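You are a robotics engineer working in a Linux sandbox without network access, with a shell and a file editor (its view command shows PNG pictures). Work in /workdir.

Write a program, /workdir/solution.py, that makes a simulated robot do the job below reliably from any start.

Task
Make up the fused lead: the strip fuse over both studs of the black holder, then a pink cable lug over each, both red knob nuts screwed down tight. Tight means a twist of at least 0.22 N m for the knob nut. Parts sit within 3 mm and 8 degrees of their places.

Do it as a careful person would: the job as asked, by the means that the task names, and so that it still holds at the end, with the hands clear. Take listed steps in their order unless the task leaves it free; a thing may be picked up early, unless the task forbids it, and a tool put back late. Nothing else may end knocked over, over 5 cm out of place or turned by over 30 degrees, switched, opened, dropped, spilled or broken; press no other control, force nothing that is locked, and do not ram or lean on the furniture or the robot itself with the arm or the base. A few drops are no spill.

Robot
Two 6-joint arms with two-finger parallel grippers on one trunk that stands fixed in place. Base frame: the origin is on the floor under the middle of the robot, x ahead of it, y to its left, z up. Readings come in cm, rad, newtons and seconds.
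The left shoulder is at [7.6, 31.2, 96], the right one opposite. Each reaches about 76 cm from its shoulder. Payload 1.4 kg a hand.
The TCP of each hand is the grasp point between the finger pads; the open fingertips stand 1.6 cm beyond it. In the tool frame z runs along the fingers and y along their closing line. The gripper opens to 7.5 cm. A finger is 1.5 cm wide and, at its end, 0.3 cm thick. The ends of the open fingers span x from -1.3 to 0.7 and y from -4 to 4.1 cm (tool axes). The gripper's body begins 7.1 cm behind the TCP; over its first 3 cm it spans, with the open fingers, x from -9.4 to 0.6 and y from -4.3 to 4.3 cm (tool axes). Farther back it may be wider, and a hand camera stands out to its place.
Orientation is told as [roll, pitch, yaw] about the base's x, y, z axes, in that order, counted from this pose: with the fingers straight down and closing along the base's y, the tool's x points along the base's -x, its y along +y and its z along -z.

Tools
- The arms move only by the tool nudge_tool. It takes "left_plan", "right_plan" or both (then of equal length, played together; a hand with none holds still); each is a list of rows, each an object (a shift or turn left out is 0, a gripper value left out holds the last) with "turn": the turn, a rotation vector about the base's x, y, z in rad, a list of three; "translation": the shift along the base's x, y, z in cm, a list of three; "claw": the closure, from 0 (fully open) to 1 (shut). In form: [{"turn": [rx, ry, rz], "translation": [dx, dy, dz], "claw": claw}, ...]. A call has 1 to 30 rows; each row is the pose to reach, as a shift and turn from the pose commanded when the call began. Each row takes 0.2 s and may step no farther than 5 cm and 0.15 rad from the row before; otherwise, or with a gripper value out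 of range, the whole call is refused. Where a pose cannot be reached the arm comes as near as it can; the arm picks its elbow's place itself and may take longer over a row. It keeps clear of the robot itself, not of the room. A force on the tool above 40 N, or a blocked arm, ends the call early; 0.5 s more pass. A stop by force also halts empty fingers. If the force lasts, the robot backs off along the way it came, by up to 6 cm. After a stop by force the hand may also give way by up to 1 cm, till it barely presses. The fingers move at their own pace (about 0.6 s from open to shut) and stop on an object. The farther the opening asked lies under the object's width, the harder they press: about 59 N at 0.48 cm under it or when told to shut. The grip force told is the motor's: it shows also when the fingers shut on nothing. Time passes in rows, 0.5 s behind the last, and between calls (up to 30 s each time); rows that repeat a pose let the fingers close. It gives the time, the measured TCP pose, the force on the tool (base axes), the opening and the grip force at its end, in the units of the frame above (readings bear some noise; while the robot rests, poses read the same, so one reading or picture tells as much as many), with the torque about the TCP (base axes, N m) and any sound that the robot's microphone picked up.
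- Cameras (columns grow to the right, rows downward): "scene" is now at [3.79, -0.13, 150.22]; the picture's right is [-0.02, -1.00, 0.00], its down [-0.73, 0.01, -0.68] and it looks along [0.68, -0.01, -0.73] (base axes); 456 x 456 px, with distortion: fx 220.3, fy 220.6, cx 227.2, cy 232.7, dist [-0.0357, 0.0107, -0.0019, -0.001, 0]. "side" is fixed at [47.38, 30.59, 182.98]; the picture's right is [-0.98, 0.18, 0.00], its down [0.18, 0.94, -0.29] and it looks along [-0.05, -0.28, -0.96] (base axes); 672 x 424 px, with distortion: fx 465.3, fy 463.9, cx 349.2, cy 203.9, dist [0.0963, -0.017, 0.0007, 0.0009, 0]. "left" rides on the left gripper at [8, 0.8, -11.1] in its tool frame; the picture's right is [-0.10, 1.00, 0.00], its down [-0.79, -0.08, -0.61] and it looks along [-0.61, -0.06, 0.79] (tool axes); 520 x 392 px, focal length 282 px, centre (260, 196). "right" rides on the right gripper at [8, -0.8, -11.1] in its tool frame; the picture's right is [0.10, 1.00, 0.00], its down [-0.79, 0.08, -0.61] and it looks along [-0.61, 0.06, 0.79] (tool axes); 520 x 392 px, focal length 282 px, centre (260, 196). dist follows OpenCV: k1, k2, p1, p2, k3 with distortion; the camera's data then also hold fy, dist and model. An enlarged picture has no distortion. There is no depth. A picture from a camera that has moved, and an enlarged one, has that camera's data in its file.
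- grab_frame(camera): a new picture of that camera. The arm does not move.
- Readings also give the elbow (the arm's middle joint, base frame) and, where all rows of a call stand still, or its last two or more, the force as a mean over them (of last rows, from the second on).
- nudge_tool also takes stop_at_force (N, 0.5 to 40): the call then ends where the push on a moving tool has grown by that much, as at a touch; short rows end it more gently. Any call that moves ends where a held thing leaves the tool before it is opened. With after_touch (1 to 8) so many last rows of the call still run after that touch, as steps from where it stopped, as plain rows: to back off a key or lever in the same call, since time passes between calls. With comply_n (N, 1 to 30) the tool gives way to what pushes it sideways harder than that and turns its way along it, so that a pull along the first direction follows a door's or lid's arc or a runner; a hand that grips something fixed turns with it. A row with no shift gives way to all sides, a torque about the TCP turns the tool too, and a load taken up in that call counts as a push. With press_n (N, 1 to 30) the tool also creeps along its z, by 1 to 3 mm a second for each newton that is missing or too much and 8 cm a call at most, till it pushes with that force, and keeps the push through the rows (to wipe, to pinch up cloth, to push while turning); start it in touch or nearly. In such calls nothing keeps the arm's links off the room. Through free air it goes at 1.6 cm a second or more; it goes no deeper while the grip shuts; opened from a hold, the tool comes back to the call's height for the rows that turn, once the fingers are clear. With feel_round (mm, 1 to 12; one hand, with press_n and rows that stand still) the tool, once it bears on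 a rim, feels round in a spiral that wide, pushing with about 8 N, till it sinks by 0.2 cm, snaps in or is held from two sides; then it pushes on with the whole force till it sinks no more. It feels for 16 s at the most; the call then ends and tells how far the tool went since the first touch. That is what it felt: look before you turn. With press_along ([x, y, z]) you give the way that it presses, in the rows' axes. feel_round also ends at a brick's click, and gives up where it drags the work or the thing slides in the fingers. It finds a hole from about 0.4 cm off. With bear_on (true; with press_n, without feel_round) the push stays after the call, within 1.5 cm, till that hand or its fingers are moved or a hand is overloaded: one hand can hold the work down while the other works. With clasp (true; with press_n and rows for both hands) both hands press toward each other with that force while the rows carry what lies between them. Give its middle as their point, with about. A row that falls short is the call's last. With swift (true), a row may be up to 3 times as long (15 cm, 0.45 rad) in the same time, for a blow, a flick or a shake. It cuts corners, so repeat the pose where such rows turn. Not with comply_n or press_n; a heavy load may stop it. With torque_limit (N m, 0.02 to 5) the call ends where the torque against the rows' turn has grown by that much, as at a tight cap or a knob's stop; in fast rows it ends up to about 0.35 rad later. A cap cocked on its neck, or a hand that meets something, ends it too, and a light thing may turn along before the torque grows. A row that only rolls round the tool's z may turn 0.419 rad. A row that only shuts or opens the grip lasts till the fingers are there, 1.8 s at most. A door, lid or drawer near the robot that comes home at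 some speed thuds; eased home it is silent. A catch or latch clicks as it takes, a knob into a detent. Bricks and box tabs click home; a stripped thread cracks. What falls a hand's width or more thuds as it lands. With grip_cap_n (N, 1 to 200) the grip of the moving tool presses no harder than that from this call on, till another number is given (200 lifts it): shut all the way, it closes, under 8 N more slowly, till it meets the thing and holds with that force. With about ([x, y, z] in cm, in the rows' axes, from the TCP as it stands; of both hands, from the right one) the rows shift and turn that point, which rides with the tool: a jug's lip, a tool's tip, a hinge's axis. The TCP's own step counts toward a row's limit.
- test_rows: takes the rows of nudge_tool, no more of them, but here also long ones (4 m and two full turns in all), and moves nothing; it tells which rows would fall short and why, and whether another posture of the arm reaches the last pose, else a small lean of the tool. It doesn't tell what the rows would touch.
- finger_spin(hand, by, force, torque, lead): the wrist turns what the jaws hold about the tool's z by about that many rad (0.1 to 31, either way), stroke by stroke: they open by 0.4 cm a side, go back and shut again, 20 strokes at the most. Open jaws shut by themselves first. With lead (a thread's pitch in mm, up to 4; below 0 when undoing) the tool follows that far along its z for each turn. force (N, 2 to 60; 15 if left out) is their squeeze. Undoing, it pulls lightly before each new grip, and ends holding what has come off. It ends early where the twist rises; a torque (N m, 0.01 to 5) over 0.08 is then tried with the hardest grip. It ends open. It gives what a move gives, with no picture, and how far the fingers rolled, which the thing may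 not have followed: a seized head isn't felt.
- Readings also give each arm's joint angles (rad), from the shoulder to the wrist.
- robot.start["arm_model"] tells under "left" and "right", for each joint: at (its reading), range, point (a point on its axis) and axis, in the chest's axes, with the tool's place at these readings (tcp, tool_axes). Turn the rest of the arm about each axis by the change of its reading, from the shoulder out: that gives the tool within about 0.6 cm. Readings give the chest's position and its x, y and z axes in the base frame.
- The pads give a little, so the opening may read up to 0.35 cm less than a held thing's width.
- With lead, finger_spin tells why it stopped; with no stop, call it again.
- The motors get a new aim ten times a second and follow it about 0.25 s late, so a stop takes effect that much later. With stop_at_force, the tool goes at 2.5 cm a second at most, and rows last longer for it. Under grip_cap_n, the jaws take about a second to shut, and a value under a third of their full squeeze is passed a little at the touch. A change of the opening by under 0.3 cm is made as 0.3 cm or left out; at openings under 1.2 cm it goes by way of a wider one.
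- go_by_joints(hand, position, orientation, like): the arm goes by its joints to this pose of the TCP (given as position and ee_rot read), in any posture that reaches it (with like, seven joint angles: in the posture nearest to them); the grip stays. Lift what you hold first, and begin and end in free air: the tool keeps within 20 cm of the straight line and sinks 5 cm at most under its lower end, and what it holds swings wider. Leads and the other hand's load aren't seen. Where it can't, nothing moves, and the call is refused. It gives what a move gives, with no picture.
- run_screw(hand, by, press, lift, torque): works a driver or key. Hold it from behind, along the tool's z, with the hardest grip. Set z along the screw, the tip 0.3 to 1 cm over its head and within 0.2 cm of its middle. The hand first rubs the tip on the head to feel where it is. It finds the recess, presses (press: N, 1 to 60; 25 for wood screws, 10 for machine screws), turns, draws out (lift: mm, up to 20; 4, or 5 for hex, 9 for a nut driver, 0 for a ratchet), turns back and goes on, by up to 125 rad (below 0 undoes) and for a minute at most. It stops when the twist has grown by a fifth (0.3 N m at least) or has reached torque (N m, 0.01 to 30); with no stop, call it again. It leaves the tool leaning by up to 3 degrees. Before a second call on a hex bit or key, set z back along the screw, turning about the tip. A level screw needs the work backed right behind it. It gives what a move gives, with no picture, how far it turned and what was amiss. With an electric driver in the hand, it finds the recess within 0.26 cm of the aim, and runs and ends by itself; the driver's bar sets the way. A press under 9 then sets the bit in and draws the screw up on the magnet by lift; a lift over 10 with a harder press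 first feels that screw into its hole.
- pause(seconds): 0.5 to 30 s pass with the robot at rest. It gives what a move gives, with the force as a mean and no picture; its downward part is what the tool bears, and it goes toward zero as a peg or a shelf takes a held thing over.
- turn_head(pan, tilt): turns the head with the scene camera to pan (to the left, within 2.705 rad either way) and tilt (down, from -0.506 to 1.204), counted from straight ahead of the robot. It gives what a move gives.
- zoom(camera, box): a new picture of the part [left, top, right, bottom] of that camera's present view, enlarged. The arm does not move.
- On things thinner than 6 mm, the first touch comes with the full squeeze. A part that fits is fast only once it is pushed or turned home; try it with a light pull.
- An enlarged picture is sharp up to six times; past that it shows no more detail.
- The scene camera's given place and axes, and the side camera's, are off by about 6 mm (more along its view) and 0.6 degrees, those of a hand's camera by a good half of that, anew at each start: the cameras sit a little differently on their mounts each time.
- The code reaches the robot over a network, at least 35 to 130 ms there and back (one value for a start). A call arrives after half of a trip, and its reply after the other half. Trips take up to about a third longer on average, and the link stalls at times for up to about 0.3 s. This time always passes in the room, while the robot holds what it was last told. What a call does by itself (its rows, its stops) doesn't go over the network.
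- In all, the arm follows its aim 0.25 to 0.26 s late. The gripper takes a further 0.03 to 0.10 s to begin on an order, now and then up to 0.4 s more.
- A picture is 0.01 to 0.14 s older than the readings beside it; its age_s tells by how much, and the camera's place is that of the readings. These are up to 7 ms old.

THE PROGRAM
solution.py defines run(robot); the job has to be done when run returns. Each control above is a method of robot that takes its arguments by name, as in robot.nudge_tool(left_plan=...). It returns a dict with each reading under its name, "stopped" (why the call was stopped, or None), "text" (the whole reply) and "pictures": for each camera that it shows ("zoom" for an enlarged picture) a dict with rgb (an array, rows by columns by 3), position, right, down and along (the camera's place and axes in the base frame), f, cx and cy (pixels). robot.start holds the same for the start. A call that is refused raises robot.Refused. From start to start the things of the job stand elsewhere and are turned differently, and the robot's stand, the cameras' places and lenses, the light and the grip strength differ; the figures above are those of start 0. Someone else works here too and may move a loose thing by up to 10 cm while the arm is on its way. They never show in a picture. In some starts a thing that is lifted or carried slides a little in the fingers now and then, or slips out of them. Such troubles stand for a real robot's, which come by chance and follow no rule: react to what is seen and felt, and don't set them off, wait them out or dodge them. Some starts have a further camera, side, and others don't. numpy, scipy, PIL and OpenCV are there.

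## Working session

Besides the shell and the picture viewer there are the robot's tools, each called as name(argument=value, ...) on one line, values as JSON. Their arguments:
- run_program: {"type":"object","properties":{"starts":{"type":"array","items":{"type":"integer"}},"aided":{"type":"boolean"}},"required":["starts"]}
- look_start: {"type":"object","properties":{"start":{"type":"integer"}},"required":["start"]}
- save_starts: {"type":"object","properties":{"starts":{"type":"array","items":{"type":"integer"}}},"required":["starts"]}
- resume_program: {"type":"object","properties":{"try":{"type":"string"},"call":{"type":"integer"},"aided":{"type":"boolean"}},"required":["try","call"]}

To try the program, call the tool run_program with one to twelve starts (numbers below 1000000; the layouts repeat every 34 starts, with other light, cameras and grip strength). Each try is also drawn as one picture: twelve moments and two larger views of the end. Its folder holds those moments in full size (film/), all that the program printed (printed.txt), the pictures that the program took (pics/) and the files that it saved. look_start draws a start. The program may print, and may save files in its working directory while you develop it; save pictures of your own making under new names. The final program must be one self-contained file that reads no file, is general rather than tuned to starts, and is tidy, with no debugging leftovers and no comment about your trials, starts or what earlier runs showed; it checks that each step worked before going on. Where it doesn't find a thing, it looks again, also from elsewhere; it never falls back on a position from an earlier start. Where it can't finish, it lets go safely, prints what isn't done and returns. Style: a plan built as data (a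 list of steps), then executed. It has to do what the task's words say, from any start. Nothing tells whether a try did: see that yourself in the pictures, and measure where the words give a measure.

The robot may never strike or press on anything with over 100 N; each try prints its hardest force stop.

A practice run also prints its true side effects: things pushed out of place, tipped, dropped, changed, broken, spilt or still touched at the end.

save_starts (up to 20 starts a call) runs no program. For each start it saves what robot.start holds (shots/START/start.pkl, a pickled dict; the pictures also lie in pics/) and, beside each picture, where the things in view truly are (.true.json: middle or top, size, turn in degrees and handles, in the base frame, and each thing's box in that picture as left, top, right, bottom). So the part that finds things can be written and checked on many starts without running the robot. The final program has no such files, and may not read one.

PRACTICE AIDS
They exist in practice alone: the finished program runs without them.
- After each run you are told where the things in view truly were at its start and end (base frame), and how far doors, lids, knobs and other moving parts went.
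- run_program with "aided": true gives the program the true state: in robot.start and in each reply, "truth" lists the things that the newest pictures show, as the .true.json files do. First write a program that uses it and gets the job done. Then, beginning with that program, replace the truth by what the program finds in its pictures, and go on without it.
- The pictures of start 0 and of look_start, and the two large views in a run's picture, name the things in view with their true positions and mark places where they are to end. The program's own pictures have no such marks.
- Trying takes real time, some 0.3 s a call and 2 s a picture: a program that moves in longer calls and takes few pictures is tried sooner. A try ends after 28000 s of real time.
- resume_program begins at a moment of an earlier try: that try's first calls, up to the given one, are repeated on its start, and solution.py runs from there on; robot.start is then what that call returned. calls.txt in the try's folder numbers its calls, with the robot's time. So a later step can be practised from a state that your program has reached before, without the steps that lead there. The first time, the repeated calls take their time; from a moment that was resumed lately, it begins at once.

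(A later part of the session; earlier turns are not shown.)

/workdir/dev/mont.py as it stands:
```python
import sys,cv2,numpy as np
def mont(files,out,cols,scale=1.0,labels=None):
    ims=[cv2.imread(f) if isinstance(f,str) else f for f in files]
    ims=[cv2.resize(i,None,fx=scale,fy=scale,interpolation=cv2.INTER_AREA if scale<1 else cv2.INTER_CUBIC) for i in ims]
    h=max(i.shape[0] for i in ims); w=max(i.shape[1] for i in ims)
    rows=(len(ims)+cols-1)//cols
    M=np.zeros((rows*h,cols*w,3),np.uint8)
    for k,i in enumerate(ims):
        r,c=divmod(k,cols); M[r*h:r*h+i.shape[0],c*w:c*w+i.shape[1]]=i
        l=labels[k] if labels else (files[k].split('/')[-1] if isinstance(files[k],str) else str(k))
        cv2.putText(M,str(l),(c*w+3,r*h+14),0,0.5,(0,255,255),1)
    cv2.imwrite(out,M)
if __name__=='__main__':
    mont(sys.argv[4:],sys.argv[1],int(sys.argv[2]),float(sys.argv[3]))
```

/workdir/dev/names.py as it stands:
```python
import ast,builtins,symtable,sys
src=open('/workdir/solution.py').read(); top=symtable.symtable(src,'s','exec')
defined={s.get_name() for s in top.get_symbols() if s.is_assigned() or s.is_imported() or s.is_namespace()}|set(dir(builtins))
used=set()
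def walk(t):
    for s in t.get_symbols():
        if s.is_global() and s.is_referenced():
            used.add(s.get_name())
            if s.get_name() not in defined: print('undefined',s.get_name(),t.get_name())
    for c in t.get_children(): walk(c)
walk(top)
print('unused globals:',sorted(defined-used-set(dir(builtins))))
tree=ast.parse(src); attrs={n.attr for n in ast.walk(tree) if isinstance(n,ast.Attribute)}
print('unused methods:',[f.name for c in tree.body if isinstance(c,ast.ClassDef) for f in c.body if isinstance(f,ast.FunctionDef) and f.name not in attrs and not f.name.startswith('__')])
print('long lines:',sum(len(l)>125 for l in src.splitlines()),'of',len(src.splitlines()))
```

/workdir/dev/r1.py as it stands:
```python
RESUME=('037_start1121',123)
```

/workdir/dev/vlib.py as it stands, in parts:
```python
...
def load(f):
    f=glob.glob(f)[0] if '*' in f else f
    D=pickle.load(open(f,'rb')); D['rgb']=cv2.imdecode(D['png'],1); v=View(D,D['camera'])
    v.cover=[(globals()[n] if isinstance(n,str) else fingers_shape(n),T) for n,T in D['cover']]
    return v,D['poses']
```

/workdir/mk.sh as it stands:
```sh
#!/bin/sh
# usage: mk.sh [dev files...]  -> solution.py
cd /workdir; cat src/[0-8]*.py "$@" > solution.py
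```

resume_program(try="043_start409", call=600, aided=true)

```text
start 409: the program ran to its end; ended at 1269 s after 172 calls; force stops 0; side effects: none; picture: runs/045_start409/film.png
truly, at the start (base frame, cm): strip fuse middle [44.5, -27.0, 80.9], turned -90.0 degrees; crimped ring lug middle [39.4, 12.6, 80.0], turned 71.0 degrees; crimped ring lug middle [47.2, 6.0, 80.0], turned -128.0 degrees; knob nut middle [22.6, -8.5, 79.3], turned 94.0 degrees; knob nut middle [51.5, 18.9, 79.3], turned -93.0 degrees; fused lead pallet middle [37.0, -8.0, 79.1], turned -90.0 degrees; strip fuse holder middle [42.5, -8.0, 81.3], turned -90.0 degrees; short power cable middle [38.1, 1.2, 79.9]; short power cable middle [43.1, 23.0, 79.8]; screwdriver bit middle [59.5, 27.9, 80.2], turned to -0.0 degrees (shut 0.0, open 360.0); power board middle [64.9, 47.5, 82.0], turned -87.0 degrees; torque ring middle [60.0, 23.8, 80.2], turned to -0.0 degrees (shut -60.0, open 60.0)
truly, at the end (base frame, cm): strip fuse middle [42.4, -8.0, 82.2], turned -90.0 degrees; crimped ring lug middle [44.0, -3.9, 82.4], turned 38.0 degrees; crimped ring lug middle [43.9, -12.2, 82.4], turned -43.0 degrees; knob nut middle [42.5, -11.0, 84.1], turned -63.0 degrees; knob nut middle [42.5, -4.9, 84.1], turned -65.0 degrees
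truly, parts that move: screwdriver bit turns from 0 (shut) to 360 (open) degrees: -0 at the start, -0 to -0 on the way, -0 at the end; torque ring turns from -60 (shut) to 60 (open) degrees: -0 at the start, -0 to -0 on the way, -0 at the end; direction switch slides from 0 (shut) to 9 (open) mm: 0 at the start, 0 to 0 on the way, 0 at the end; screwdriver trigger turns from 0 (shut) to 6 (open) degrees: -0 at the start, -0 to -0 on the way, -0 at the end; air screwdriver bit turns from 0 (shut) to 360 (open) degrees: -0 at the start, -0 to -0 on the way, -0 at the end
Trying to start a nut on the left stud: a part has left its seat.
The fused lead is made up.
[calls 169 time 1268 real 413]
```

```bash
cd /workdir && grep -E "survey ->|next_move|TROUBLE|SOUND|STOP|check_seat ->|swing ->|search" runs/045_start409/log.txt | cut -c1-190
```

```text
  25   1023     TROUBLE in survey : a part has left its seat
  33   1029   survey -> loose ['lug', 'nut'] seated [('fuse', 0), ('lug', 1), ('nut', 1)]
  34   1029   next_move -> nut right from [ 42.48 -11.49  85.91] lean3 side-1 x56cam REST [ 33.83 -12.1   82.36] lean9 side0 x30cam c2.5 r0.00
  60   1074   survey -> loose ['lug', 'nut'] seated [('fuse', 0), ('lug', 1), ('nut', 1)]
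  61   1074   next_move -> lug right from [ 40.19 -14.28  81.99] lean9 side0 x31cam REST [33.85 -4.07 81.35] lean6 side6 x-60body c12.0 r0.16
  91   1127   survey -> loose ['lug', 'nut'] seated [('fuse', 0), ('lug', 1), ('nut', 1)]
  91   1127   next_move -> lug right from [ 28.36 -20.58  81.19] lean1 side0 x95body FIT [ 44.31 -12.97  83.63] lean0 side0 x-40body c6.3 r0.00
 124   1189   check_seat -> ok
 132   1195   survey -> loose ['nut'] seated [('fuse', 0), ('lug', 1), ('nut', 1), ('lug', -1)]
 132   1195   next_move -> nut right from [ 35.34 -11.59  81.96] lean27 side-12 x84body FIT [ 41.64 -11.64  85.71] lean36 side0 x60cam c3.0 r0.00
 169   1268   swing -> -1 45.7 nut height 0.52
```

resume_program(try="043_start409", call=396, aided=true)

```text
start 409: the program ran to its end; ended at 1178 s after 330 calls; force stops 0; side effects: none; picture: runs/046_start409/film.png
truly, at the start (base frame, cm): strip fuse middle [44.5, -27.0, 80.9], turned -90.0 degrees; crimped ring lug middle [39.4, 12.6, 80.0], turned 71.0 degrees; crimped ring lug middle [47.2, 6.0, 80.0], turned -128.0 degrees; knob nut middle [22.6, -8.5, 79.3], turned 94.0 degrees; knob nut middle [51.5, 18.9, 79.3], turned -93.0 degrees; fused lead pallet middle [37.0, -8.0, 79.1], turned -90.0 degrees; strip fuse holder middle [42.5, -8.0, 81.3], turned -90.0 degrees; short power cable middle [38.1, 1.2, 79.9]; short power cable middle [43.1, 23.0, 79.8]; screwdriver bit middle [59.5, 27.9, 80.2], turned to -0.0 degrees (shut 0.0, open 360.0); power board middle [64.9, 47.5, 82.0], turned -87.0 degrees; torque ring middle [60.0, 23.8, 80.2], turned to -0.0 degrees (shut -60.0, open 60.0)
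truly, at the end (base frame, cm): strip fuse middle [42.6, -8.0, 82.2], turned -90.0 degrees; crimped ring lug middle [44.0, -3.9, 82.4], turned 38.0 degrees; crimped ring lug middle [41.1, -9.9, 82.4], turned 137.0 degrees; knob nut middle [42.5, -11.0, 84.1], turned -1.0 degrees; knob nut middle [42.5, -4.9, 84.1], turned 0.0 degrees
truly, parts that move: screwdriver bit turns from 0 (shut) to 360 (open) degrees: -0 at the start, -0 to -0 on the way, -0 at the end; torque ring turns from -60 (shut) to 60 (open) degrees: -0 at the start, -0 to -0 on the way, -0 at the end; direction switch slides from 0 (shut) to 9 (open) mm: 0 at the start, 0 to 0 on the way, 0 at the end; screwdriver trigger turns from 0 (shut) to 6 (open) degrees: -0 at the start, -0 to -0 on the way, -0 at the end; air screwdriver bit turns from 0 (shut) to 360 (open) degrees: -0 at the start, -0 to -0 on the way, -0 at the end; air screwdriver lever turns from 0 (shut) to 6 (open) degrees: -0 at the start, -0 to -0 on the way, -0 at the end
Trying to start a nut on the left stud: a part has left its seat.
The fused lead is made up.
[calls 327 time 1178 real 701]
```

```bash
cd /workdir; grep -E "next_move|TROUBLE|SOUND|STOP|check_seat ->|swing ->|search|truth|move_for" runs/046_start409/log.txt | cut -c1-175 | awk '!s[substr($0,12)]++' | head -24; ls runs/046_start409/ckpt*
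```

```text
  26    675     TROUBLE in survey : a part has left its seat
  35    680   truth F[42.5,-8.0,82.2]y-89t0 L[44.0,-3.9,82.4]y39t16 L[41.2,-12.8,82.9]y-138t38 N[22.6,-8.5,79.3]y94t90 N[51.5,18.9,79.3]y-93t90
  36    680   next_move -> lug right from [ 40.07 -13.66  83.74] lean11 side10 x34body REST [ 33.05 -11.81  81.64] lean51 side-50 x82body c9.3 r0.31
  67    736   truth F[42.5,-8.0,82.2]y-90t0 L[44.0,-3.9,82.4]y38t16 L[34.0,13.0,80.0]y-88t0 N[22.6,-8.5,79.3]y94t90 N[51.5,18.9,79.3]y-93t90
  67    736   next_move -> lug left from [33.24 11.59 81.18] lean11 side11 x-87body FIT [ 39.53 -12.81  83.6 ] lean12 side12 x-140body c1.6 r0.04
 129    839   truth F[42.5,-8.0,82.2]y-89t0 L[44.0,-3.9,82.4]y39t16 L[40.7,-11.4,82.5]y-170t22 N[22.6,-8.5,79.3]y94t90 N[51.5,18.9,79.3]y-93t90 H[42.5,-8.0,81.3]y-90t0
 129    839   check_seat -> ok
 139    848   truth F[42.5,-8.0,82.2]y-89t0 L[44.0,-3.9,82.4]y39t16 L[40.7,-11.4,82.5]y-170t22 N[22.6,-8.5,79.3]y94t90 N[51.5,18.9,79.3]y-93t90
 139    848   next_move -> nut left from [51.15 18.75 80.4 ] lean11 side4 x-3cam REST [33.92 12.15 81.81] lean9 side-0 x-90cam c6.9 r0.00
 169    901   truth F[42.5,-8.0,82.2]y-89t0 L[44.0,-3.9,82.4]y39t16 L[40.7,-11.4,82.4]y-171t22 N[22.6,-8.5,79.3]y94t90 N[34.2,12.1,80.7]y-179t90
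 169    901   next_move -> nut right from [33.74 10.77 81.5 ] lean42 side3 x92cam REST [ 34.02 -16.83  82.38] lean42 side0 x-90body c5.6 r0.00
 199    954   truth F[42.5,-8.0,82.2]y-89t0 L[44.0,-3.9,82.4]y38t16 L[40.7,-11.4,82.4]y-170t22 N[22.6,-8.5,79.3]y94t90 N[34.9,-16.9,80.6]y62t0
 199    954   next_move -> nut right from [ 34.29 -17.03  82.38] lean9 side-1 x62cam FIT [41.89 -5.12 85.93] lean9 side0 x60cam c0.4 r0.00
 229   1012   truth F[42.5,-8.0,82.2]y-89t0 L[43.9,-3.9,82.4]y38t16 L[40.7,-11.4,82.5]y-170t22 N[22.6,-8.5,79.3]y94t90 N[42.5,-4.9,84.1]y0t0
 229   1012   swing -> 1 -48.6 nut height 0.53
 236   1012   next_move -> nut right from [21.67 -8.94 80.38] lean14 side14 x4body REST [ 34.02 -16.03  81.82] lean0 side0 x90body c10.9 r0.00
 263   1060   truth F[42.5,-8.0,82.2]y-89t0 L[43.9,-3.9,82.4]y38t16 L[40.7,-11.4,82.4]y-170t22 N[34.0,-15.5,80.7]y-180t90 N[42.5,-4.9,84.1]y0t0
 263   1060   next_move -> nut right from [ 33.53 -16.94  81.65] lean51 side3 x86cam REST [ 34.03 -20.73  82.14] lean36 side0 x-90body c6.9 r0.00
 290   1108   truth F[42.5,-8.0,82.2]y-89t0 L[44.0,-3.9,82.4]y39t16 L[40.7,-11.4,82.4]y-170t22 N[35.4,-20.7,80.6]y30t0 N[42.5,-4.9,84.1]y0t0
 290   1108   next_move -> nut right from [ 34.81 -20.63  82.42] lean1 side-1 x90body FIT [ 42.   -11.05  85.94] lean0 side0 x120body c0.3 r0.00
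 327   1178   truth F[42.6,-8.0,82.2]y-90t0 L[44.0,-3.9,82.4]y38t16 L[41.1,-9.9,82.4]y137t20 N[42.5,-11.0,84.1]y-1t0 N[42.5,-4.9,84.1]y0t0
 327   1178   swing -> -1 -128.0 nut height 0.47
 327   1178 truth F[42.6,-8.0,82.2]y-90t0 L[44.0,-3.9,82.4]y38t16 L[41.1,-9.9,82.4]y137t20 N[42.5,-11.0,84.1]y-1t0 N[42.5,-4.9,84.1]y0t0
runs/046_start409/ckpt_129.pkl
runs/046_start409/ckpt_160.pkl
runs/046_start409/ckpt_18.pkl
runs/046_start409/ckpt_190.pkl
runs/046_start409/ckpt_229.pkl
runs/046_start409/ckpt_255.pkl
runs/046_start409/ckpt_28.pkl
runs/046_start409/ckpt_282.pkl
runs/046_start409/ckpt_58.pkl
```

```bash
cd /workdir && ./mk.sh && python3 dev/names.py && python3 -c "import solution" && cp solution.py bak/solution_clean_047.py && cp -r src bak/src_047
```

```text
unused globals: ['BUSH_CORE', 'run']
unused methods: []
long lines: 0 of 2148
```

run_program(starts=[443,445,448,450,455,458,459,460,464,466,468,470], aided=false)

```text
start 443: the program ran to its end; ended at 1398 s after 686 calls; force stops 0; side effects: fh knob2 on the floor; picture: runs/047_start443/film.png
truly, at the start (base frame, cm): strip fuse middle [44.5, -27.0, 80.9], turned -90.0 degrees; crimped ring lug middle [39.4, 12.6, 80.0], turned 71.0 degrees; crimped ring lug middle [47.2, 6.0, 80.0], turned -128.0 degrees; knob nut middle [22.6, -8.5, 79.3], turned 94.0 degrees; knob nut middle [51.5, 18.9, 79.3], turned -93.0 degrees; fused lead pallet middle [37.0, -8.0, 79.1], turned -90.0 degrees; short power cable middle [38.1, 1.2, 79.9]; strip fuse holder middle [42.5, -8.0, 81.3], turned -90.0 degrees; short power cable middle [43.1, 23.0, 79.8]; screwdriver bit middle [59.5, 27.9, 80.2], turned to -0.0 degrees (shut 0.0, open 360.0); power board middle [64.9, 47.5, 82.0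], turned -87.0 degrees; torque ring middle [60.0, 23.8, 80.2], turned to -0.0 degrees (shut -60.0, open 60.0)
truly, at the end (base frame, cm): strip fuse middle [42.5, -8.0, 82.2], turned -91.0 degrees; crimped ring lug middle [44.0, -12.1, 82.4], turned -40.0 degrees; crimped ring lug middle [41.0, -3.8, 82.4], turned 140.0 degrees; knob nut middle [42.5, -4.9, 84.1], turned -119.0 degrees; knob nut middle [-17.3, -30.2, 1.3], turned 108.0 degrees
truly, parts that move: screwdriver bit turns from 0 (shut) to 360 (open) degrees: -0 at the start, -0 to -0 on the way, -0 at the end; torque ring turns from -60 (shut) to 60 (open) degrees: -0 at the start, -0 to -0 on the way, -0 at the end; direction switch slides from 0 (shut) to 9 (open) mm: 0 at the start, 0 to 0 on the way, 0 at the end; screwdriver trigger turns from 0 (shut) to 6 (open) degrees: -0 at the start, -0 to -0 on the way, -0 at the end; air screwdriver bit turns from 0 (shut) to 360 (open) degrees: -0 at the start, -0 to -0 on the way, -0 at the end; air screwdriver lever turns from 0 (shut) to 6 (open) degrees: -0 at the start, -0 to -0 on the way, -0 at the end
Trying to put a lug over the left stud: the left arm was stopped: stopped in row 5 (left hand): the held thing left the tool; the commanded pose is now the measured one.
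Trying to start a nut on the left stud: the nut is no longer where it was.
Trying to start a nut on the left stud: the nut is not to be seen between the fingers.
Trying to start a nut on the left stud: the nut is no longer where it was.
Trying to start a nut on the right stud: no nut is to be seen within reach.
Trying to start a nut on the right stud: no nut is to be seen within reach.
Trying to start a nut on the right stud: no nut is to be seen within reach.
Trying to start a nut on the right stud: no nut is to be seen within reach.
Trying to start a nut on the right stud: no nut is to be seen within reach.
Trying to start a nut on the right stud: no nut is to be seen within reach.
Not done: start a nut on the right stud; run the left nut down; set the left lug straight; run the right nut down; set the right lug straight; tighten the left nut; tighten the right nut; check the lead with the hands clear.

start 445: the program ran to its end; ended at 1510 s after 683 calls; force stops 0; side effects: none; picture: runs/047_start445/film.png
truly, at the start (base frame, cm): strip fuse middle [54.5, -22.0, 80.9], turned -90.0 degrees; crimped ring lug middle [45.7, 15.4, 80.0], turned -17.0 degrees; crimped ring lug middle [43.9, -20.8, 80.0], turned 104.0 degrees; knob nut middle [55.1, -13.8, 80.6], turned -170.0 degrees; knob nut middle [32.5, 3.5, 79.3], turned 88.0 degrees; short power cable middle [41.1, -10.2, 79.9]; fused lead pallet middle [47.0, -3.0, 79.1], turned -90.0 degrees; strip fuse holder middle [52.5, -3.0, 81.3], turned -90.0 degrees; short power cable middle [56.2, 12.2, 79.9]
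truly, at the end (base frame, cm): strip fuse middle [52.5, -2.9, 82.2], turned -89.0 degrees; crimped ring lug middle [52.4, -7.7, 82.5], turned -91.0 degrees; crimped ring lug middle [52.6, 1.7, 82.5], turned 90.0 degrees; knob nut middle [52.5, 0.1, 83.4], turned -139.0 degrees; knob nut middle [52.5, -6.0, 83.4], turned -19.0 degrees
truly, parts that move: torque ring turns from -60 (shut) to 60 (open) degrees: -0 at the start, -0 to -0 on the way, -0 at the end; screwdriver bit turns from 0 (shut) to 360 (open) degrees: -0 at the start, -0 to -0 on the way, -0 at the end; air screwdriver bit turns from 0 (shut) to 360 (open) degrees: -0 at the start, -0 to -0 on the way, -0 at the end; direction switch slides from 0 (shut) to 9 (open) mm: 0 at the start, 0 to 0 on the way, 0 at the end
The fused lead is made up.

start 448: the program ran to its end; ended at 1486 s after 677 calls; force stops 0; side effects: none; picture: runs/047_start448/film.png
truly, at the start (base frame, cm): strip fuse middle [39.5, -27.0, 80.9], turned -90.0 degrees; crimped ring lug middle [20.1, -12.7, 80.0], turned 4.0 degrees; crimped ring lug middle [44.0, 2.0, 80.0], turned 112.0 degrees; knob nut middle [34.0, 4.7, 80.6], turned -132.0 degrees; knob nut middle [41.0, 19.3, 80.6], turned 150.0 degrees; short power cable middle [30.9, -13.0, 81.1]; strip fuse holder middle [37.5, -8.0, 81.3], turned -90.0 degrees; fused lead pallet middle [32.0, -8.0, 79.1], turned -90.0 degrees; screwdriver bit middle [54.5, 27.9, 80.2], turned to -0.0 degrees (shut 0.0, open 360.0); short power cable middle [39.8, 12.2, 79.9]; power board middle [59.9, 47.5, 82.0], turned -87.0 degrees; torque ring middle [55.0, 23.8, 80.2], turned to -0.0 degrees (shut -60.0, open 60.0); aluminium chassis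 plate middle [62.0, 45.5, 82.7], turned -87.0 degrees; screwdriver cord middle [63.6, -26.8, 78.5]; air screwdriver bit middle [60.5, 25.1, 78.8], turned to -0.0 degrees (shut 0.0, open 360.0); thermistor wire middle [67.6, 37.3, 83.6]
truly, at the end (base frame, cm): strip fuse middle [37.5, -8.1, 82.2], turned -92.0 degrees; crimped ring lug middle [37.5, -3.2, 82.5], turned 89.0 degrees; crimped ring lug middle [37.4, -12.8, 82.5], turned -92.0 degrees; knob nut middle [37.5, -5.0, 83.4], turned -167.0 degrees; knob nut middle [37.5, -11.1, 83.4], turned 71.0 degrees
truly, parts that move: screwdriver bit turns from 0 (shut) to 360 (open) degrees: -0 at the start, -0 to -0 on the way, -0 at the end; torque ring turns from -60 (shut) to 60 (open) degrees: -0 at the start, -0 to -0 on the way, -0 at the end; air screwdriver bit turns from 0 (shut) to 360 (open) degrees: -0 at the start, -0 to -0 on the way, -0 at the end; screwdriver trigger turns from 0 (shut) to 6 (open) degrees: -0 at the start, -0 to -0 on the way, -0 at the end; direction switch slides from 0 (shut) to 9 (open) mm: 0 at the start, 0 to 0 on the way, 0 at the end
The fused lead is made up.

start 450: the program ran to its end; ended at 1279 s after 574 calls; force stops 0; side effects: none; picture: runs/047_start450/film.png
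truly, at the start (base frame, cm): strip fuse middle [44.5, -17.0, 80.9], turned -90.0 degrees; crimped ring lug middle [25.1, 2.8, 80.1], turned 29.0 degrees; crimped ring lug middle [50.2, 24.1, 80.0], turned 150.0 degrees; knob nut middle [36.9, 26.9, 80.6], turned 136.0 degrees; knob nut middle [30.6, 18.7, 80.6], turned 52.0 degrees; short power cable middle [40.6, 29.5, 79.9]; short power cable middle [30.7, 10.6, 79.9]; strip fuse holder middle [42.5, 2.0, 81.3], turned -90.0 degrees; screwdriver cord middle [68.6, -16.8, 78.5]; fused lead pallet middle [37.0, 2.0, 79.1], turned -90.0 degrees; direction switch middle [61.1, 24.1, 82.6], slid to 0.0 (shut 0.0, open 0.9); torque ring middle [60.0, 33.8, 80.2], turned to -0.0 degrees (shut -60.0, open 60.0); electric screwdriver middle [61.5, 23.8, 80.2], turned -83.0 degrees; screwdriver bit middle [59.5, 37.9, 80.2], turned to -0.0 degrees (shut 0.0, open 360.0); screwdriver trigger middle [63.1, 28.7, 80.2], turned to -0.0 degrees (shut 0.0, open 6.0); air screwdriver bit middle [65.5, 35.1, 78.8], turned to -0.0 degrees (shut 0.0, open 360.0)
truly, at the end (base frame, cm): strip fuse middle [42.5, 2.0, 82.2], turned -92.0 degrees; crimped ring lug middle [42.6, 6.8, 82.5], turned 87.0 degrees; crimped ring lug middle [42.6, -2.7, 82.5], turned -89.0 degrees; knob nut middle [42.5, -1.0, 83.4], turned 89.0 degrees; knob nut middle [42.5, 5.1, 83.4], turned 102.0 degrees
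truly, parts that move: direction switch slides from 0 (shut) to 9 (open) mm: 0 at the start, 0 to 0 on the way, 0 at the end; torque ring turns from -60 (shut) to 60 (open) degrees: -0 at the start, -0 to -0 on the way, -0 at the end; screwdriver bit turns from 0 (shut) to 360 (open) degrees: -0 at the start, -0 to -0 on the way, -0 at the end; screwdriver trigger turns from 0 (shut) to 6 (open) degrees: -0 at the start, -0 to -0 on the way, -0 at the end; air screwdriver bit turns from 0 (shut) to 360 (open) degrees: -0 at the start, -0 to -0 on the way, -0 at the end
The fused lead is made up.

start 455: the program ran to its end; ended at 1453 s after 649 calls; force stops 0; side effects: none; picture: runs/047_start455/film.png
truly, at the start (base frame, cm): strip fuse middle [49.5, -22.0, 80.9], turned -90.0 degrees; crimped ring lug middle [55.9, 1.5, 79.6], turned -109.0 degrees; crimped ring lug middle [48.6, 23.7, 80.2], turned 48.0 degrees; knob nut middle [33.2, 6.5, 80.6], turned 62.0 degrees; knob nut middle [41.1, 13.3, 80.6], turned -179.0 degrees; fused lead pallet middle [42.0, -3.0, 79.1], turned -90.0 degrees; strip fuse holder middle [47.5, -3.0, 81.3], turned -90.0 degrees; short power cable middle [52.3, -8.9, 79.8]; short power cable middle [56.0, 31.9, 79.2]; direction switch middle [66.1, 19.1, 82.6], slid to 0.0 (shut 0.0, open 0.9); electric screwdriver middle [66.5, 18.8, 80.2], turned -83.0 degrees; torque ring middle [65.0, 28.8, 80.2], turned to -0.0 degrees (shut -60.0, open 60.0); screwdriver bit middle [64.5, 32.9, 80.2], turned to -0.0 degrees (shut 0.0, open 360.0)
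truly, at the end (base frame, cm): strip fuse middle [47.5, -3.0, 82.2], turned -91.0 degrees; crimped ring lug middle [47.5, -7.8, 82.5], turned -92.0 degrees; crimped ring lug middle [47.5, 1.7, 82.5], turned 94.0 degrees; knob nut middle [47.5, -6.1, 83.4], turned 145.0 degrees; knob nut middle [47.5, 0.0, 83.4], turned -140.0 degrees
truly, parts that move: direction switch slides from 0 (shut) to 9 (open) mm: 0 at the start, 0 to 0 on the way, 0 at the end; torque ring turns from -60 (shut) to 60 (open) degrees: -0 at the start, -0 to -0 on the way, -0 at the end; screwdriver bit turns from 0 (shut) to 360 (open) degrees: -0 at the start, -0 to -0 on the way, 0 at the end; screwdriver trigger turns from 0 (shut) to 6 (open) degrees: -0 at the start, -0 to -0 on the way, -0 at the end; air screwdriver bit turns from 0 (shut) to 360 (open) degrees: -0 at the start, -0 to -0 on the way, -0 at the end
The fused lead is made up.

start 458: the program ran to its end; ended at 1464 s after 653 calls; force stops 0; side effects: none; picture: runs/047_start458/film.png
truly, at the start (base frame, cm): strip fuse middle [54.5, -17.0, 80.9], turned -90.0 degrees; crimped ring lug middle [48.7, 25.8, 80.0], turned -124.0 degrees; crimped ring lug middle [34.8, 2.8, 80.0], turned -22.0 degrees; knob nut middle [41.0, 5.5, 80.6], turned 23.0 degrees; knob nut middle [32.9, 10.1, 79.2], turned 30.0 degrees; short power cable middle [42.6, 16.6, 79.9]; short power cable middle [45.1, -0.9, 80.9]; fused lead pallet middle [47.0, 2.0, 79.1], turned -90.0 degrees; strip fuse holder middle [52.5, 2.0, 81.3], turned -90.0 degrees
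truly, at the end (base frame, cm): strip fuse middle [52.5, 2.1, 82.2], turned -89.0 degrees; crimped ring lug middle [52.5, -2.7, 82.5], turned -89.0 degrees; crimped ring lug middle [52.5, 6.8, 82.5], turned 90.0 degrees; knob nut middle [52.5, 5.0, 83.4], turned 43.0 degrees; knob nut middle [52.5, -1.0, 83.4], turned -141.0 degrees
truly, parts that move: direction switch slides from 0 (shut) to 9 (open) mm: 0 at the start, 0 to 0 on the way, 0 at the end; torque ring turns from -60 (shut) to 60 (open) degrees: -0 at the start, -0 to -0 on the way, -0 at the end; screwdriver trigger turns from 0 (shut) to 6 (open) degrees: -0 at the start, -0 to -0 on the way, -0 at the end; screwdriver bit turns from 0 (shut) to 360 (open) degrees: -0 at the start, -0 to -0 on the way, 0 at the end; air screwdriver bit turns from 0 (shut) to 360 (open) degrees: -0 at the start, -0 to -0 on the way, -0 at the end
The fused lead is made up.

start 459: the program ran to its end; ended at 1650 s after 797 calls; force stops 0; side effects: none; picture: runs/047_start459/film.png
truly, at the start (base frame, cm): strip fuse middle [49.5, -22.0, 80.9], turned -90.0 degrees; crimped ring lug middle [40.1, -15.3, 80.0], turned -148.0 degrees; crimped ring lug middle [31.8, -8.8, 80.5], turned 137.0 degrees; knob nut middle [42.1, 21.3, 80.6], turned 58.0 degrees; knob nut middle [51.9, 15.6, 80.6], turned 139.0 degrees; short power cable middle [30.8, -21.2, 79.9]; screwdriver bit middle [64.5, 32.9, 80.2], turned to -0.0 degrees (shut 0.0, open 360.0)
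truly, at the end (base frame, cm): strip fuse middle [47.5, -2.9, 82.2], turned -89.0 degrees; crimped ring lug middle [47.6, -7.7, 82.5], turned -88.0 degrees; crimped ring lug middle [47.6, 1.7, 82.5], turned 88.0 degrees; knob nut middle [47.5, 0.1, 83.4], turned 89.0 degrees; knob nut middle [47.5, -6.0, 83.4], turned 146.0 degrees
truly, parts that move: screwdriver bit turns from 0 (shut) to 360 (open) degrees: -0 at the start, -0 to -0 on the way, -0 at the end; direction switch slides from 0 (shut) to 9 (open) mm: 0 at the start, 0 to 0 on the way, 0 at the end; torque ring turns from -60 (shut) to 60 (open) degrees: -0 at the start, -0 to -0 on the way, -0 at the end; screwdriver trigger turns from 0 (shut) to 6 (open) degrees: -0 at the start, -0 to -0 on the way, -0 at the end; air screwdriver bit turns from 0 (shut) to 360 (open) degrees: -0 at the start, -0 to -0 on the way, -0 at the end
Trying to start a nut on the right stud: the nut is no longer where it was.
The fused lead is made up.

start 460: the program ran to its end; ended at 1376 s after 624 calls; force stops 0; side effects: none; picture: runs/047_start460/film.png
truly, at the start (base frame, cm): strip fuse middle [39.5, -17.0, 80.9], turned -90.0 degrees; crimped ring lug middle [30.3, 2.0, 80.1], turned 55.0 degrees; crimped ring lug middle [33.2, 27.6, 80.2], turned 126.0 degrees; knob nut middle [31.8, -6.0, 80.6], turned -85.0 degrees; knob nut middle [25.5, 15.0, 80.6], turned -16.0 degrees; short power cable middle [30.1, 10.4, 79.9]; fused lead pallet middle [32.0, 2.0, 79.1], turned -90.0 degrees; strip fuse holder middle [37.5, 2.0, 81.3], turned -90.0 degrees; short power cable middle [26.7, 36.5, 79.2]; direction switch middle [56.1, 24.1, 82.6], slid to 0.0 (shut 0.0, open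 0.9); electric screwdriver middle [56.5, 23.8, 80.2], turned -83.0 degrees; torque ring middle [55.0, 33.8, 80.2], turned to -0.0 degrees (shut -60.0, open 60.0); screwdriver trigger middle [58.1, 28.7, 80.2], turned to -0.0 degrees (shut 0.0, open 6.0); screwdriver bit middle [54.5, 37.9, 80.2], turned to -0.0 degrees (shut 0.0, open 360.0); air screwdriver bit middle [60.5, 35.1, 78.8], turned to -0.0 degrees (shut 0.0, open 360.0); screwdriver cord middle [63.6, -16.8, 78.5]
truly, at the end (base frame, cm): strip fuse middle [37.5, 2.0, 82.2], turned -92.0 degrees; crimped ring lug middle [37.6, 6.7, 82.5], turned 85.0 degrees; crimped ring lug middle [37.5, -2.8, 82.5], turned -90.0 degrees; knob nut middle [37.5, -1.1, 83.4], turned 56.0 degrees; knob nut middle [37.5, 5.0, 83.4], turned 41.0 degrees
truly, parts that move: direction switch slides from 0 (shut) to 9 (open) mm: 0 at the start, 0 to 0 on the way, 0 at the end; torque ring turns from -60 (shut) to 60 (open) degrees: -0 at the start, -0 to -0 on the way, -0 at the end; screwdriver trigger turns from 0 (shut) to 6 (open) degrees: -0 at the start, -0 to -0 on the way, -0 at the end; screwdriver bit turns from 0 (shut) to 360 (open) degrees: -0 at the start, -0 to -0 on the way, -0 at the end; air screwdriver bit turns from 0 (shut) to 360 (open) degrees: -0 at the start, -0 to -0 on the way, -0 at the end
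The fused lead is made up.

start 464: the program ran to its end; ended at 1332 s after 618 calls; force stops 0; side effects: none; picture: runs/047_start464/film.png
truly, at the start (base frame, cm): strip fuse middle [49.5, -17.0, 80.9], turned -90.0 degrees; crimped ring lug middle [54.4, 20.8, 80.1], turned -77.0 degrees; crimped ring lug middle [33.8, 12.7, 80.0], turned 84.0 degrees; knob nut middle [53.1, 31.0, 80.6], turned -122.0 degrees; knob nut middle [37.1, 23.7, 80.6], turned 123.0 degrees; short power cable middle [35.1, 23.7, 79.9]; fused lead pallet middle [42.0, 2.0, 79.1], turned -90.0 degrees; strip fuse holder middle [47.5, 2.0, 81.3], turned -90.0 degrees; short power cable middle [56.8, 10.1, 79.0]; direction switch middle [66.1, 24.1, 82.6], slid to 0.0 (shut 0.0, open 0.9); torque ring middle [65.0, 33.8, 80.2], turned to -0.0 degrees (shut -60.0, open 60.0); screwdriver bit middle [64.5, 37.9, 80.2], turned to -0.0 degrees (shut 0.0, open 360.0); electric screwdriver middle [66.5, 23.8, 80.2], turned -83.0 degrees; screwdriver trigger middle [68.1, 28.7, 80.2], turned to -0.0 degrees (shut 0.0, open 6.0)
truly, at the end (base frame, cm): strip fuse middle [47.5, 2.0, 82.2], turned -90.0 degrees; crimped ring lug middle [47.4, -2.9, 82.5], turned -91.0 degrees; crimped ring lug middle [47.5, 6.7, 82.5], turned 88.0 degrees; knob nut middle [47.5, -1.1, 83.4], turned -139.0 degrees; knob nut middle [47.5, 5.0, 83.4], turned 160.0 degrees
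truly, parts that move: direction switch slides from 0 (shut) to 9 (open) mm: 0 at the start, 0 to 0 on the way, 0 at the end; torque ring turns from -60 (shut) to 60 (open) degrees: -0 at the start, -0 to -0 on the way, -0 at the end; screwdriver bit turns from 0 (shut) to 360 (open) degrees: -0 at the start, -0 to -0 on the way, -0 at the end; screwdriver trigger turns from 0 (shut) to 6 (open) degrees: -0 at the start, -0 to -0 on the way, -0 at the end; air screwdriver bit turns from 0 (shut) to 360 (open) degrees: -0 at the start, -0 to -0 on the way, -0 at the end
The fused lead is made up.

start 466: the program ran to its end; ended at 1333 s after 604 calls; force stops 0; side effects: none; picture: runs/047_start466/film.png
truly, at the start (base frame, cm): strip fuse middle [44.5, -17.0, 80.9], turned -90.0 degrees; crimped ring lug middle [36.7, 3.0, 80.0], turned 90.0 degrees; crimped ring lug middle [32.9, -16.2, 80.0], turned 30.0 degrees; knob nut middle [39.3, 20.5, 80.6], turned -43.0 degrees; knob nut middle [27.1, 5.3, 80.6], turned 32.0 degrees; short power cable middle [36.8, 14.0, 79.9]; fused lead pallet middle [37.0, 2.0, 79.1], turned -90.0 degrees; short power cable middle [42.4, -10.6, 79.9]; strip fuse holder middle [42.5, 2.0, 81.3], turned -90.0 degrees; direction switch middle [61.1, 24.1, 82.6], slid to 0.0 (shut 0.0, open 0.9); electric screwdriver middle [61.5, 23.8, 80.2], turned -83.0 degrees; torque ring middle [60.0, 33.8, 80.2], turned to -0.0 degrees (shut -60.0, open 60.0); screwdriver trigger middle [63.1, 28.7, 80.2], turned to -0.0 degrees (shut 0.0, open 6.0); screwdriver bit middle [59.5, 37.9, 80.2], turned to -0.0 degrees (shut 0.0, open 360.0)
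truly, at the end (base frame, cm): strip fuse middle [42.5, 2.0, 82.2], turned -91.0 degrees; crimped ring lug middle [42.5, 6.8, 82.5], turned 90.0 degrees; crimped ring lug middle [42.5, -2.8, 82.5], turned -91.0 degrees; knob nut middle [42.5, 5.1, 83.4], turned 42.0 degrees; knob nut middle [42.5, -1.0, 83.4], turned -79.0 degrees
truly, parts that move: direction switch slides from 0 (shut) to 9 (open) mm: 0 at the start, 0 to 0 on the way, 0 at the end; torque ring turns from -60 (shut) to 60 (open) degrees: -0 at the start, -0 to -0 on the way, -0 at the end; screwdriver trigger turns from 0 (shut) to 6 (open) degrees: -0 at the start, -0 to -0 on the way, -0 at the end; screwdriver bit turns from 0 (shut) to 360 (open) degrees: -0 at the start, -0 to -0 on the way, -0 at the end; air screwdriver bit turns from 0 (shut) to 360 (open) degrees: -0 at the start, -0 to -0 on the way, -0 at the end
The fused lead is made up.

start 468: the program ran to its end; ended at 1424 s after 658 calls; force stops 0; side effects: none; picture: runs/047_start468/film.png
truly, at the start (base frame, cm): strip fuse middle [54.5, -17.0, 80.9], turned -90.0 degrees; crimped ring lug middle [45.6, 7.7, 80.0], turned 114.0 degrees; crimped ring lug middle [46.6, -10.2, 80.0], turned -152.0 degrees; knob nut middle [33.0, 16.6, 79.2], turned -85.0 degrees; knob nut middle [49.9, 14.0, 80.6], turned 66.0 degrees; short power cable middle [36.9, -15.4, 79.9]; fused lead pallet middle [47.0, 2.0, 79.1], turned -90.0 degrees; strip fuse holder middle [52.5, 2.0, 81.3], turned -90.0 degrees; short power cable middle [41.1, 17.7, 79.9]
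truly, at the end (base frame, cm): strip fuse middle [52.5, 2.1, 82.2], turned -89.0 degrees; crimped ring lug middle [52.6, 6.8, 82.5], turned 87.0 degrees; crimped ring lug middle [52.5, -2.8, 82.5], turned -91.0 degrees; knob nut middle [52.5, -1.0, 83.4], turned 148.0 degrees; knob nut middle [52.5, 5.1, 83.4], turned 161.0 degrees
truly, parts that move: direction switch slides from 0 (shut) to 9 (open) mm: 0 at the start, 0 to 0 on the way, 0 at the end; torque ring turns from -60 (shut) to 60 (open) degrees: -0 at the start, -0 to -0 on the way, -0 at the end; screwdriver trigger turns from 0 (shut) to 6 (open) degrees: -0 at the start, -0 to -0 on the way, -0 at the end; screwdriver bit turns from 0 (shut) to 360 (open) degrees: -0 at the start, -0 to -0 on the way, -0 at the end; air screwdriver bit turns from 0 (shut) to 360 (open) degrees: -0 at the start, -0 to -0 on the way, -0 at the end
The fused lead is made up.

start 470: the program ran to its end; ended at 1454 s after 684 calls; force stops 0; side effects: none; picture: runs/047_start470/film.png
truly, at the start (base frame, cm): strip fuse middle [39.5, -27.0, 80.9], turned -90.0 degrees; crimped ring lug middle [28.6, -14.7, 80.0], turned -56.0 degrees; crimped ring lug middle [41.6, -36.2, 80.3], turned -131.0 degrees; knob nut middle [21.3, -5.5, 80.6], turned 19.0 degrees; knob nut middle [35.7, 16.4, 80.6], turned -152.0 degrees; short power cable middle [34.5, -23.9, 79.9]; short power cable middle [34.5, -44.4, 78.7]; strip fuse holder middle [37.5, -8.0, 81.3], turned -90.0 degrees; fused lead pallet middle [32.0, -8.0, 79.1], turned -90.0 degrees; screwdriver bit middle [54.5, 27.9, 80.2], turned to -0.0 degrees (shut 0.0, open 360.0); torque ring middle [55.0, 23.8, 80.2], turned to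 -0.0 degrees (shut -60.0, open 60.0); direction switch middle [56.1, 14.1, 82.6], slid to 0.0 (shut 0.0, open 0.9); screwdriver trigger middle [58.1, 18.7, 80.2], turned to -0.0 degrees (shut 0.0, open 6.0); electric screwdriver middle [56.5, 13.8, 80.2], turned -83.0 degrees; air screwdriver bit middle [60.5, 25.1, 78.8], turned to -0.0 degrees (shut 0.0, open 360.0); power board middle [59.8, 47.3, 82.2], turned -87.0 degrees
truly, at the end (base frame, cm): strip fuse middle [37.5, -8.0, 82.2], turned -92.0 degrees; crimped ring lug middle [37.5, -3.2, 82.5], turned 91.0 degrees; crimped ring lug middle [37.5, -12.8, 82.5], turned -91.0 degrees; knob nut middle [37.5, -5.0, 83.4], turned 88.0 degrees; knob nut middle [37.5, -11.1, 83.4], turned 134.0 degrees
truly, parts that move: screwdriver bit turns from 0 (shut) to 360 (open) degrees: -0 at the start, -0 to -0 on the way, -0 at the end; torque ring turns from -60 (shut) to 60 (open) degrees: -0 at the start, -0 to -0 on the way, -0 at the end; direction switch slides from 0 (shut) to 9 (open) mm: 0 at the start, 0 to 0 on the way, 0 at the end; screwdriver trigger turns from 0 (shut) to 6 (open) degrees: -0 at the start, -0 to -0 on the way, -0 at the end; air screwdriver bit turns from 0 (shut) to 360 (open) degrees: -0 at the start, -0 to -0 on the way, -0 at the end
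Trying to put a lug over the right stud: the right arm was stopped: stopped in row 5 (right hand): the held thing left the tool; the commanded pose is now the measured one.
The fused lead is made up.
```

```bash
cd /workdir; cat > dev/u4.py <<'E'
import glob,json,os,sys
d='/workdir/runs/'+sys.argv[1]
pc=[l.split() for l in open(d+'/calls.txt') if l.split()[-1] in('zoom','grab_frame')]
fs=[f for f in sorted(glob.glob(d+'/pics/*.json'),key=lambda f:int(os.path.basename(f).split('_')[0])) if not os.path.basename(f).startswith('000')]
out=[];head=False
for c,f in zip(pc,fs):
    n=int(os.path.basename(f).split('_')[0]); p=json.load(open(f))['position']
    if int(sys.argv[2])<=n<=int(sys.argv[3]): out.append((f'{n}' if head else f'\n[call {c[0]} {c[1]}s] H{n}') if p[2]>140 else f'{n}:%.0f,%.0f,%.0f'%tuple(p))
    head=p[2]>140
print(' '.join(out))
E
python3 dev/u4.py 047_start443 0 540
```

```text
[call 6 11.5s] H7 8 9 10 13:26,10,101 15:31,4,101 21:24,-24,101 23:31,-16,101 
[call 21 46.3s] H26 27 28 29 30 31 32 35:46,-35,98 42:46,-34,95 48:46,-34,96 56:44,-16,98 65:44,-16,97 68:44,-16,97 71:44,-16,95 77:44,-16,97 
[call 65 118.2s] H80 81 82 83 84 85 86 89:32,6,97 96:33,7,94 104:32,8,95 
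[call 91 157.9s] H110 111 112 113 114 115 116 120:40,-3,97 127:40,-2,94 135:40,-2,95 
[call 123 217.5s] H147 148 149 150 151 152 153 156:26,-11,97 162:26,-11,94 170:26,-12,96 179:48,-7,98 187:48,-6,96 192:48,-6,97 194:48,-6,95 200:48,-6,97 
[call 174 301.6s] H204 205 206 207 208 209 210 213:35,3,94 220:38,1,92 225:37,1,92 
[call 202 352.6s] H234 235 236 237 238 239 241 243:27,-27,97 249:27,-28,94 255:26,-28,96 261:38,-8,98 269:38,-9,97 272:38,-9,97 274:38,-9,95 279:38,-9,97 
[call 246 422.6s] H282 283 284 285 286 287 288 289 291:41,17,94 298:41,17,92 305:41,18,93 
[call 277 478.7s] H315 316 317 318 319 320 321 322 325:28,11,100 332:28,14,97 337:29,16,99 
[call 308 534.6s] H348 349 350 351 352 353 354 355 357:28,-26,97 
[call 323 556.4s] H364 365 366 367 368 369 370 371 373:20,-14,98 379:20,-14,94 387:19,-14,97 
[call 351 599.1s] H393 394 395 396 397 398 399 401:15,-16,95 408:15,-16,92 413:14,-17,94 
[call 378 644.6s] H421 422 424 425 426 427 428 431:28,-8,87 436:38,-22,100 442:28,-8,86 
[call 404 711.8s] H449 450 451 452 453 454 455 458:27,-7,89 461:34,-20,100 467:34,-20,98 472:33,-21,99 
[call 434 768.9s] H481 482 483 484 485 486 487 489:28,-19,97 495:28,-19,94 500:28,-20,96 507:39,-14,98 510:39,-14,97 512:39,-14,96 
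[call 470 825.1s] H518 519 520 521 522 523 524 526:22,4,108 531:26,-3,106 534:20,25,110 537:22,-26,110 540:38,10,105
```

```bash
cd /workdir && P=runs/047_start443/pics; python3 dev/mont.py m443.png 4 0.68 $(for n in 351 357 367 379 387 396 401 408 413 425 431 436 442 452 458 461; do echo $P/${n}_zoom.png; done)
```

```text
(no output)
```

View /workdir/m443.png

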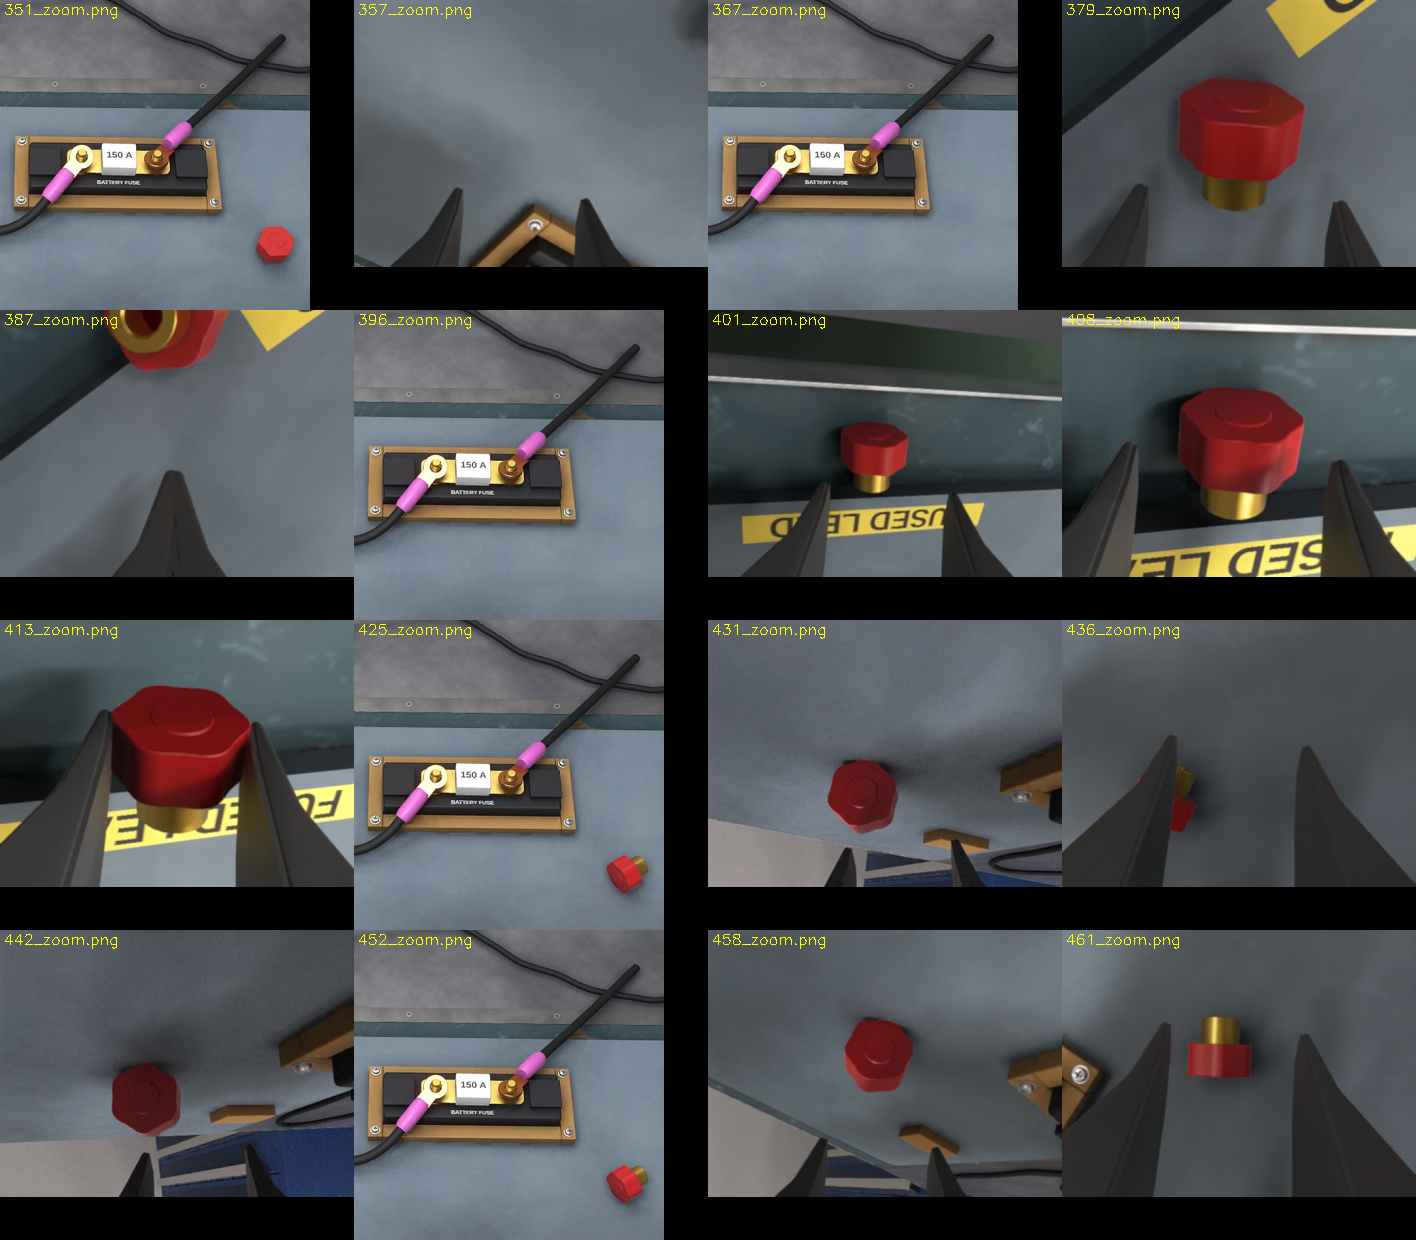

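```bash
cd /workdir; wc -l runs/046_start409/calls.txt; sed -n '680,682p' runs/046_start409/calls.txt; grep -E "^ 282 .*CKPT" runs/046_start409/log.txt; echo "RESUME=('046_start409',282)" > dev/r1.py; ./mk.sh dev/log.py dev/r1.py
```

```text
726 runs/046_start409/calls.txt
680 1100.4 s nudge_tool
681 1102.8 s nudge_tool
682 1108.0 s nudge_tool
 282   1103 CKPT
```

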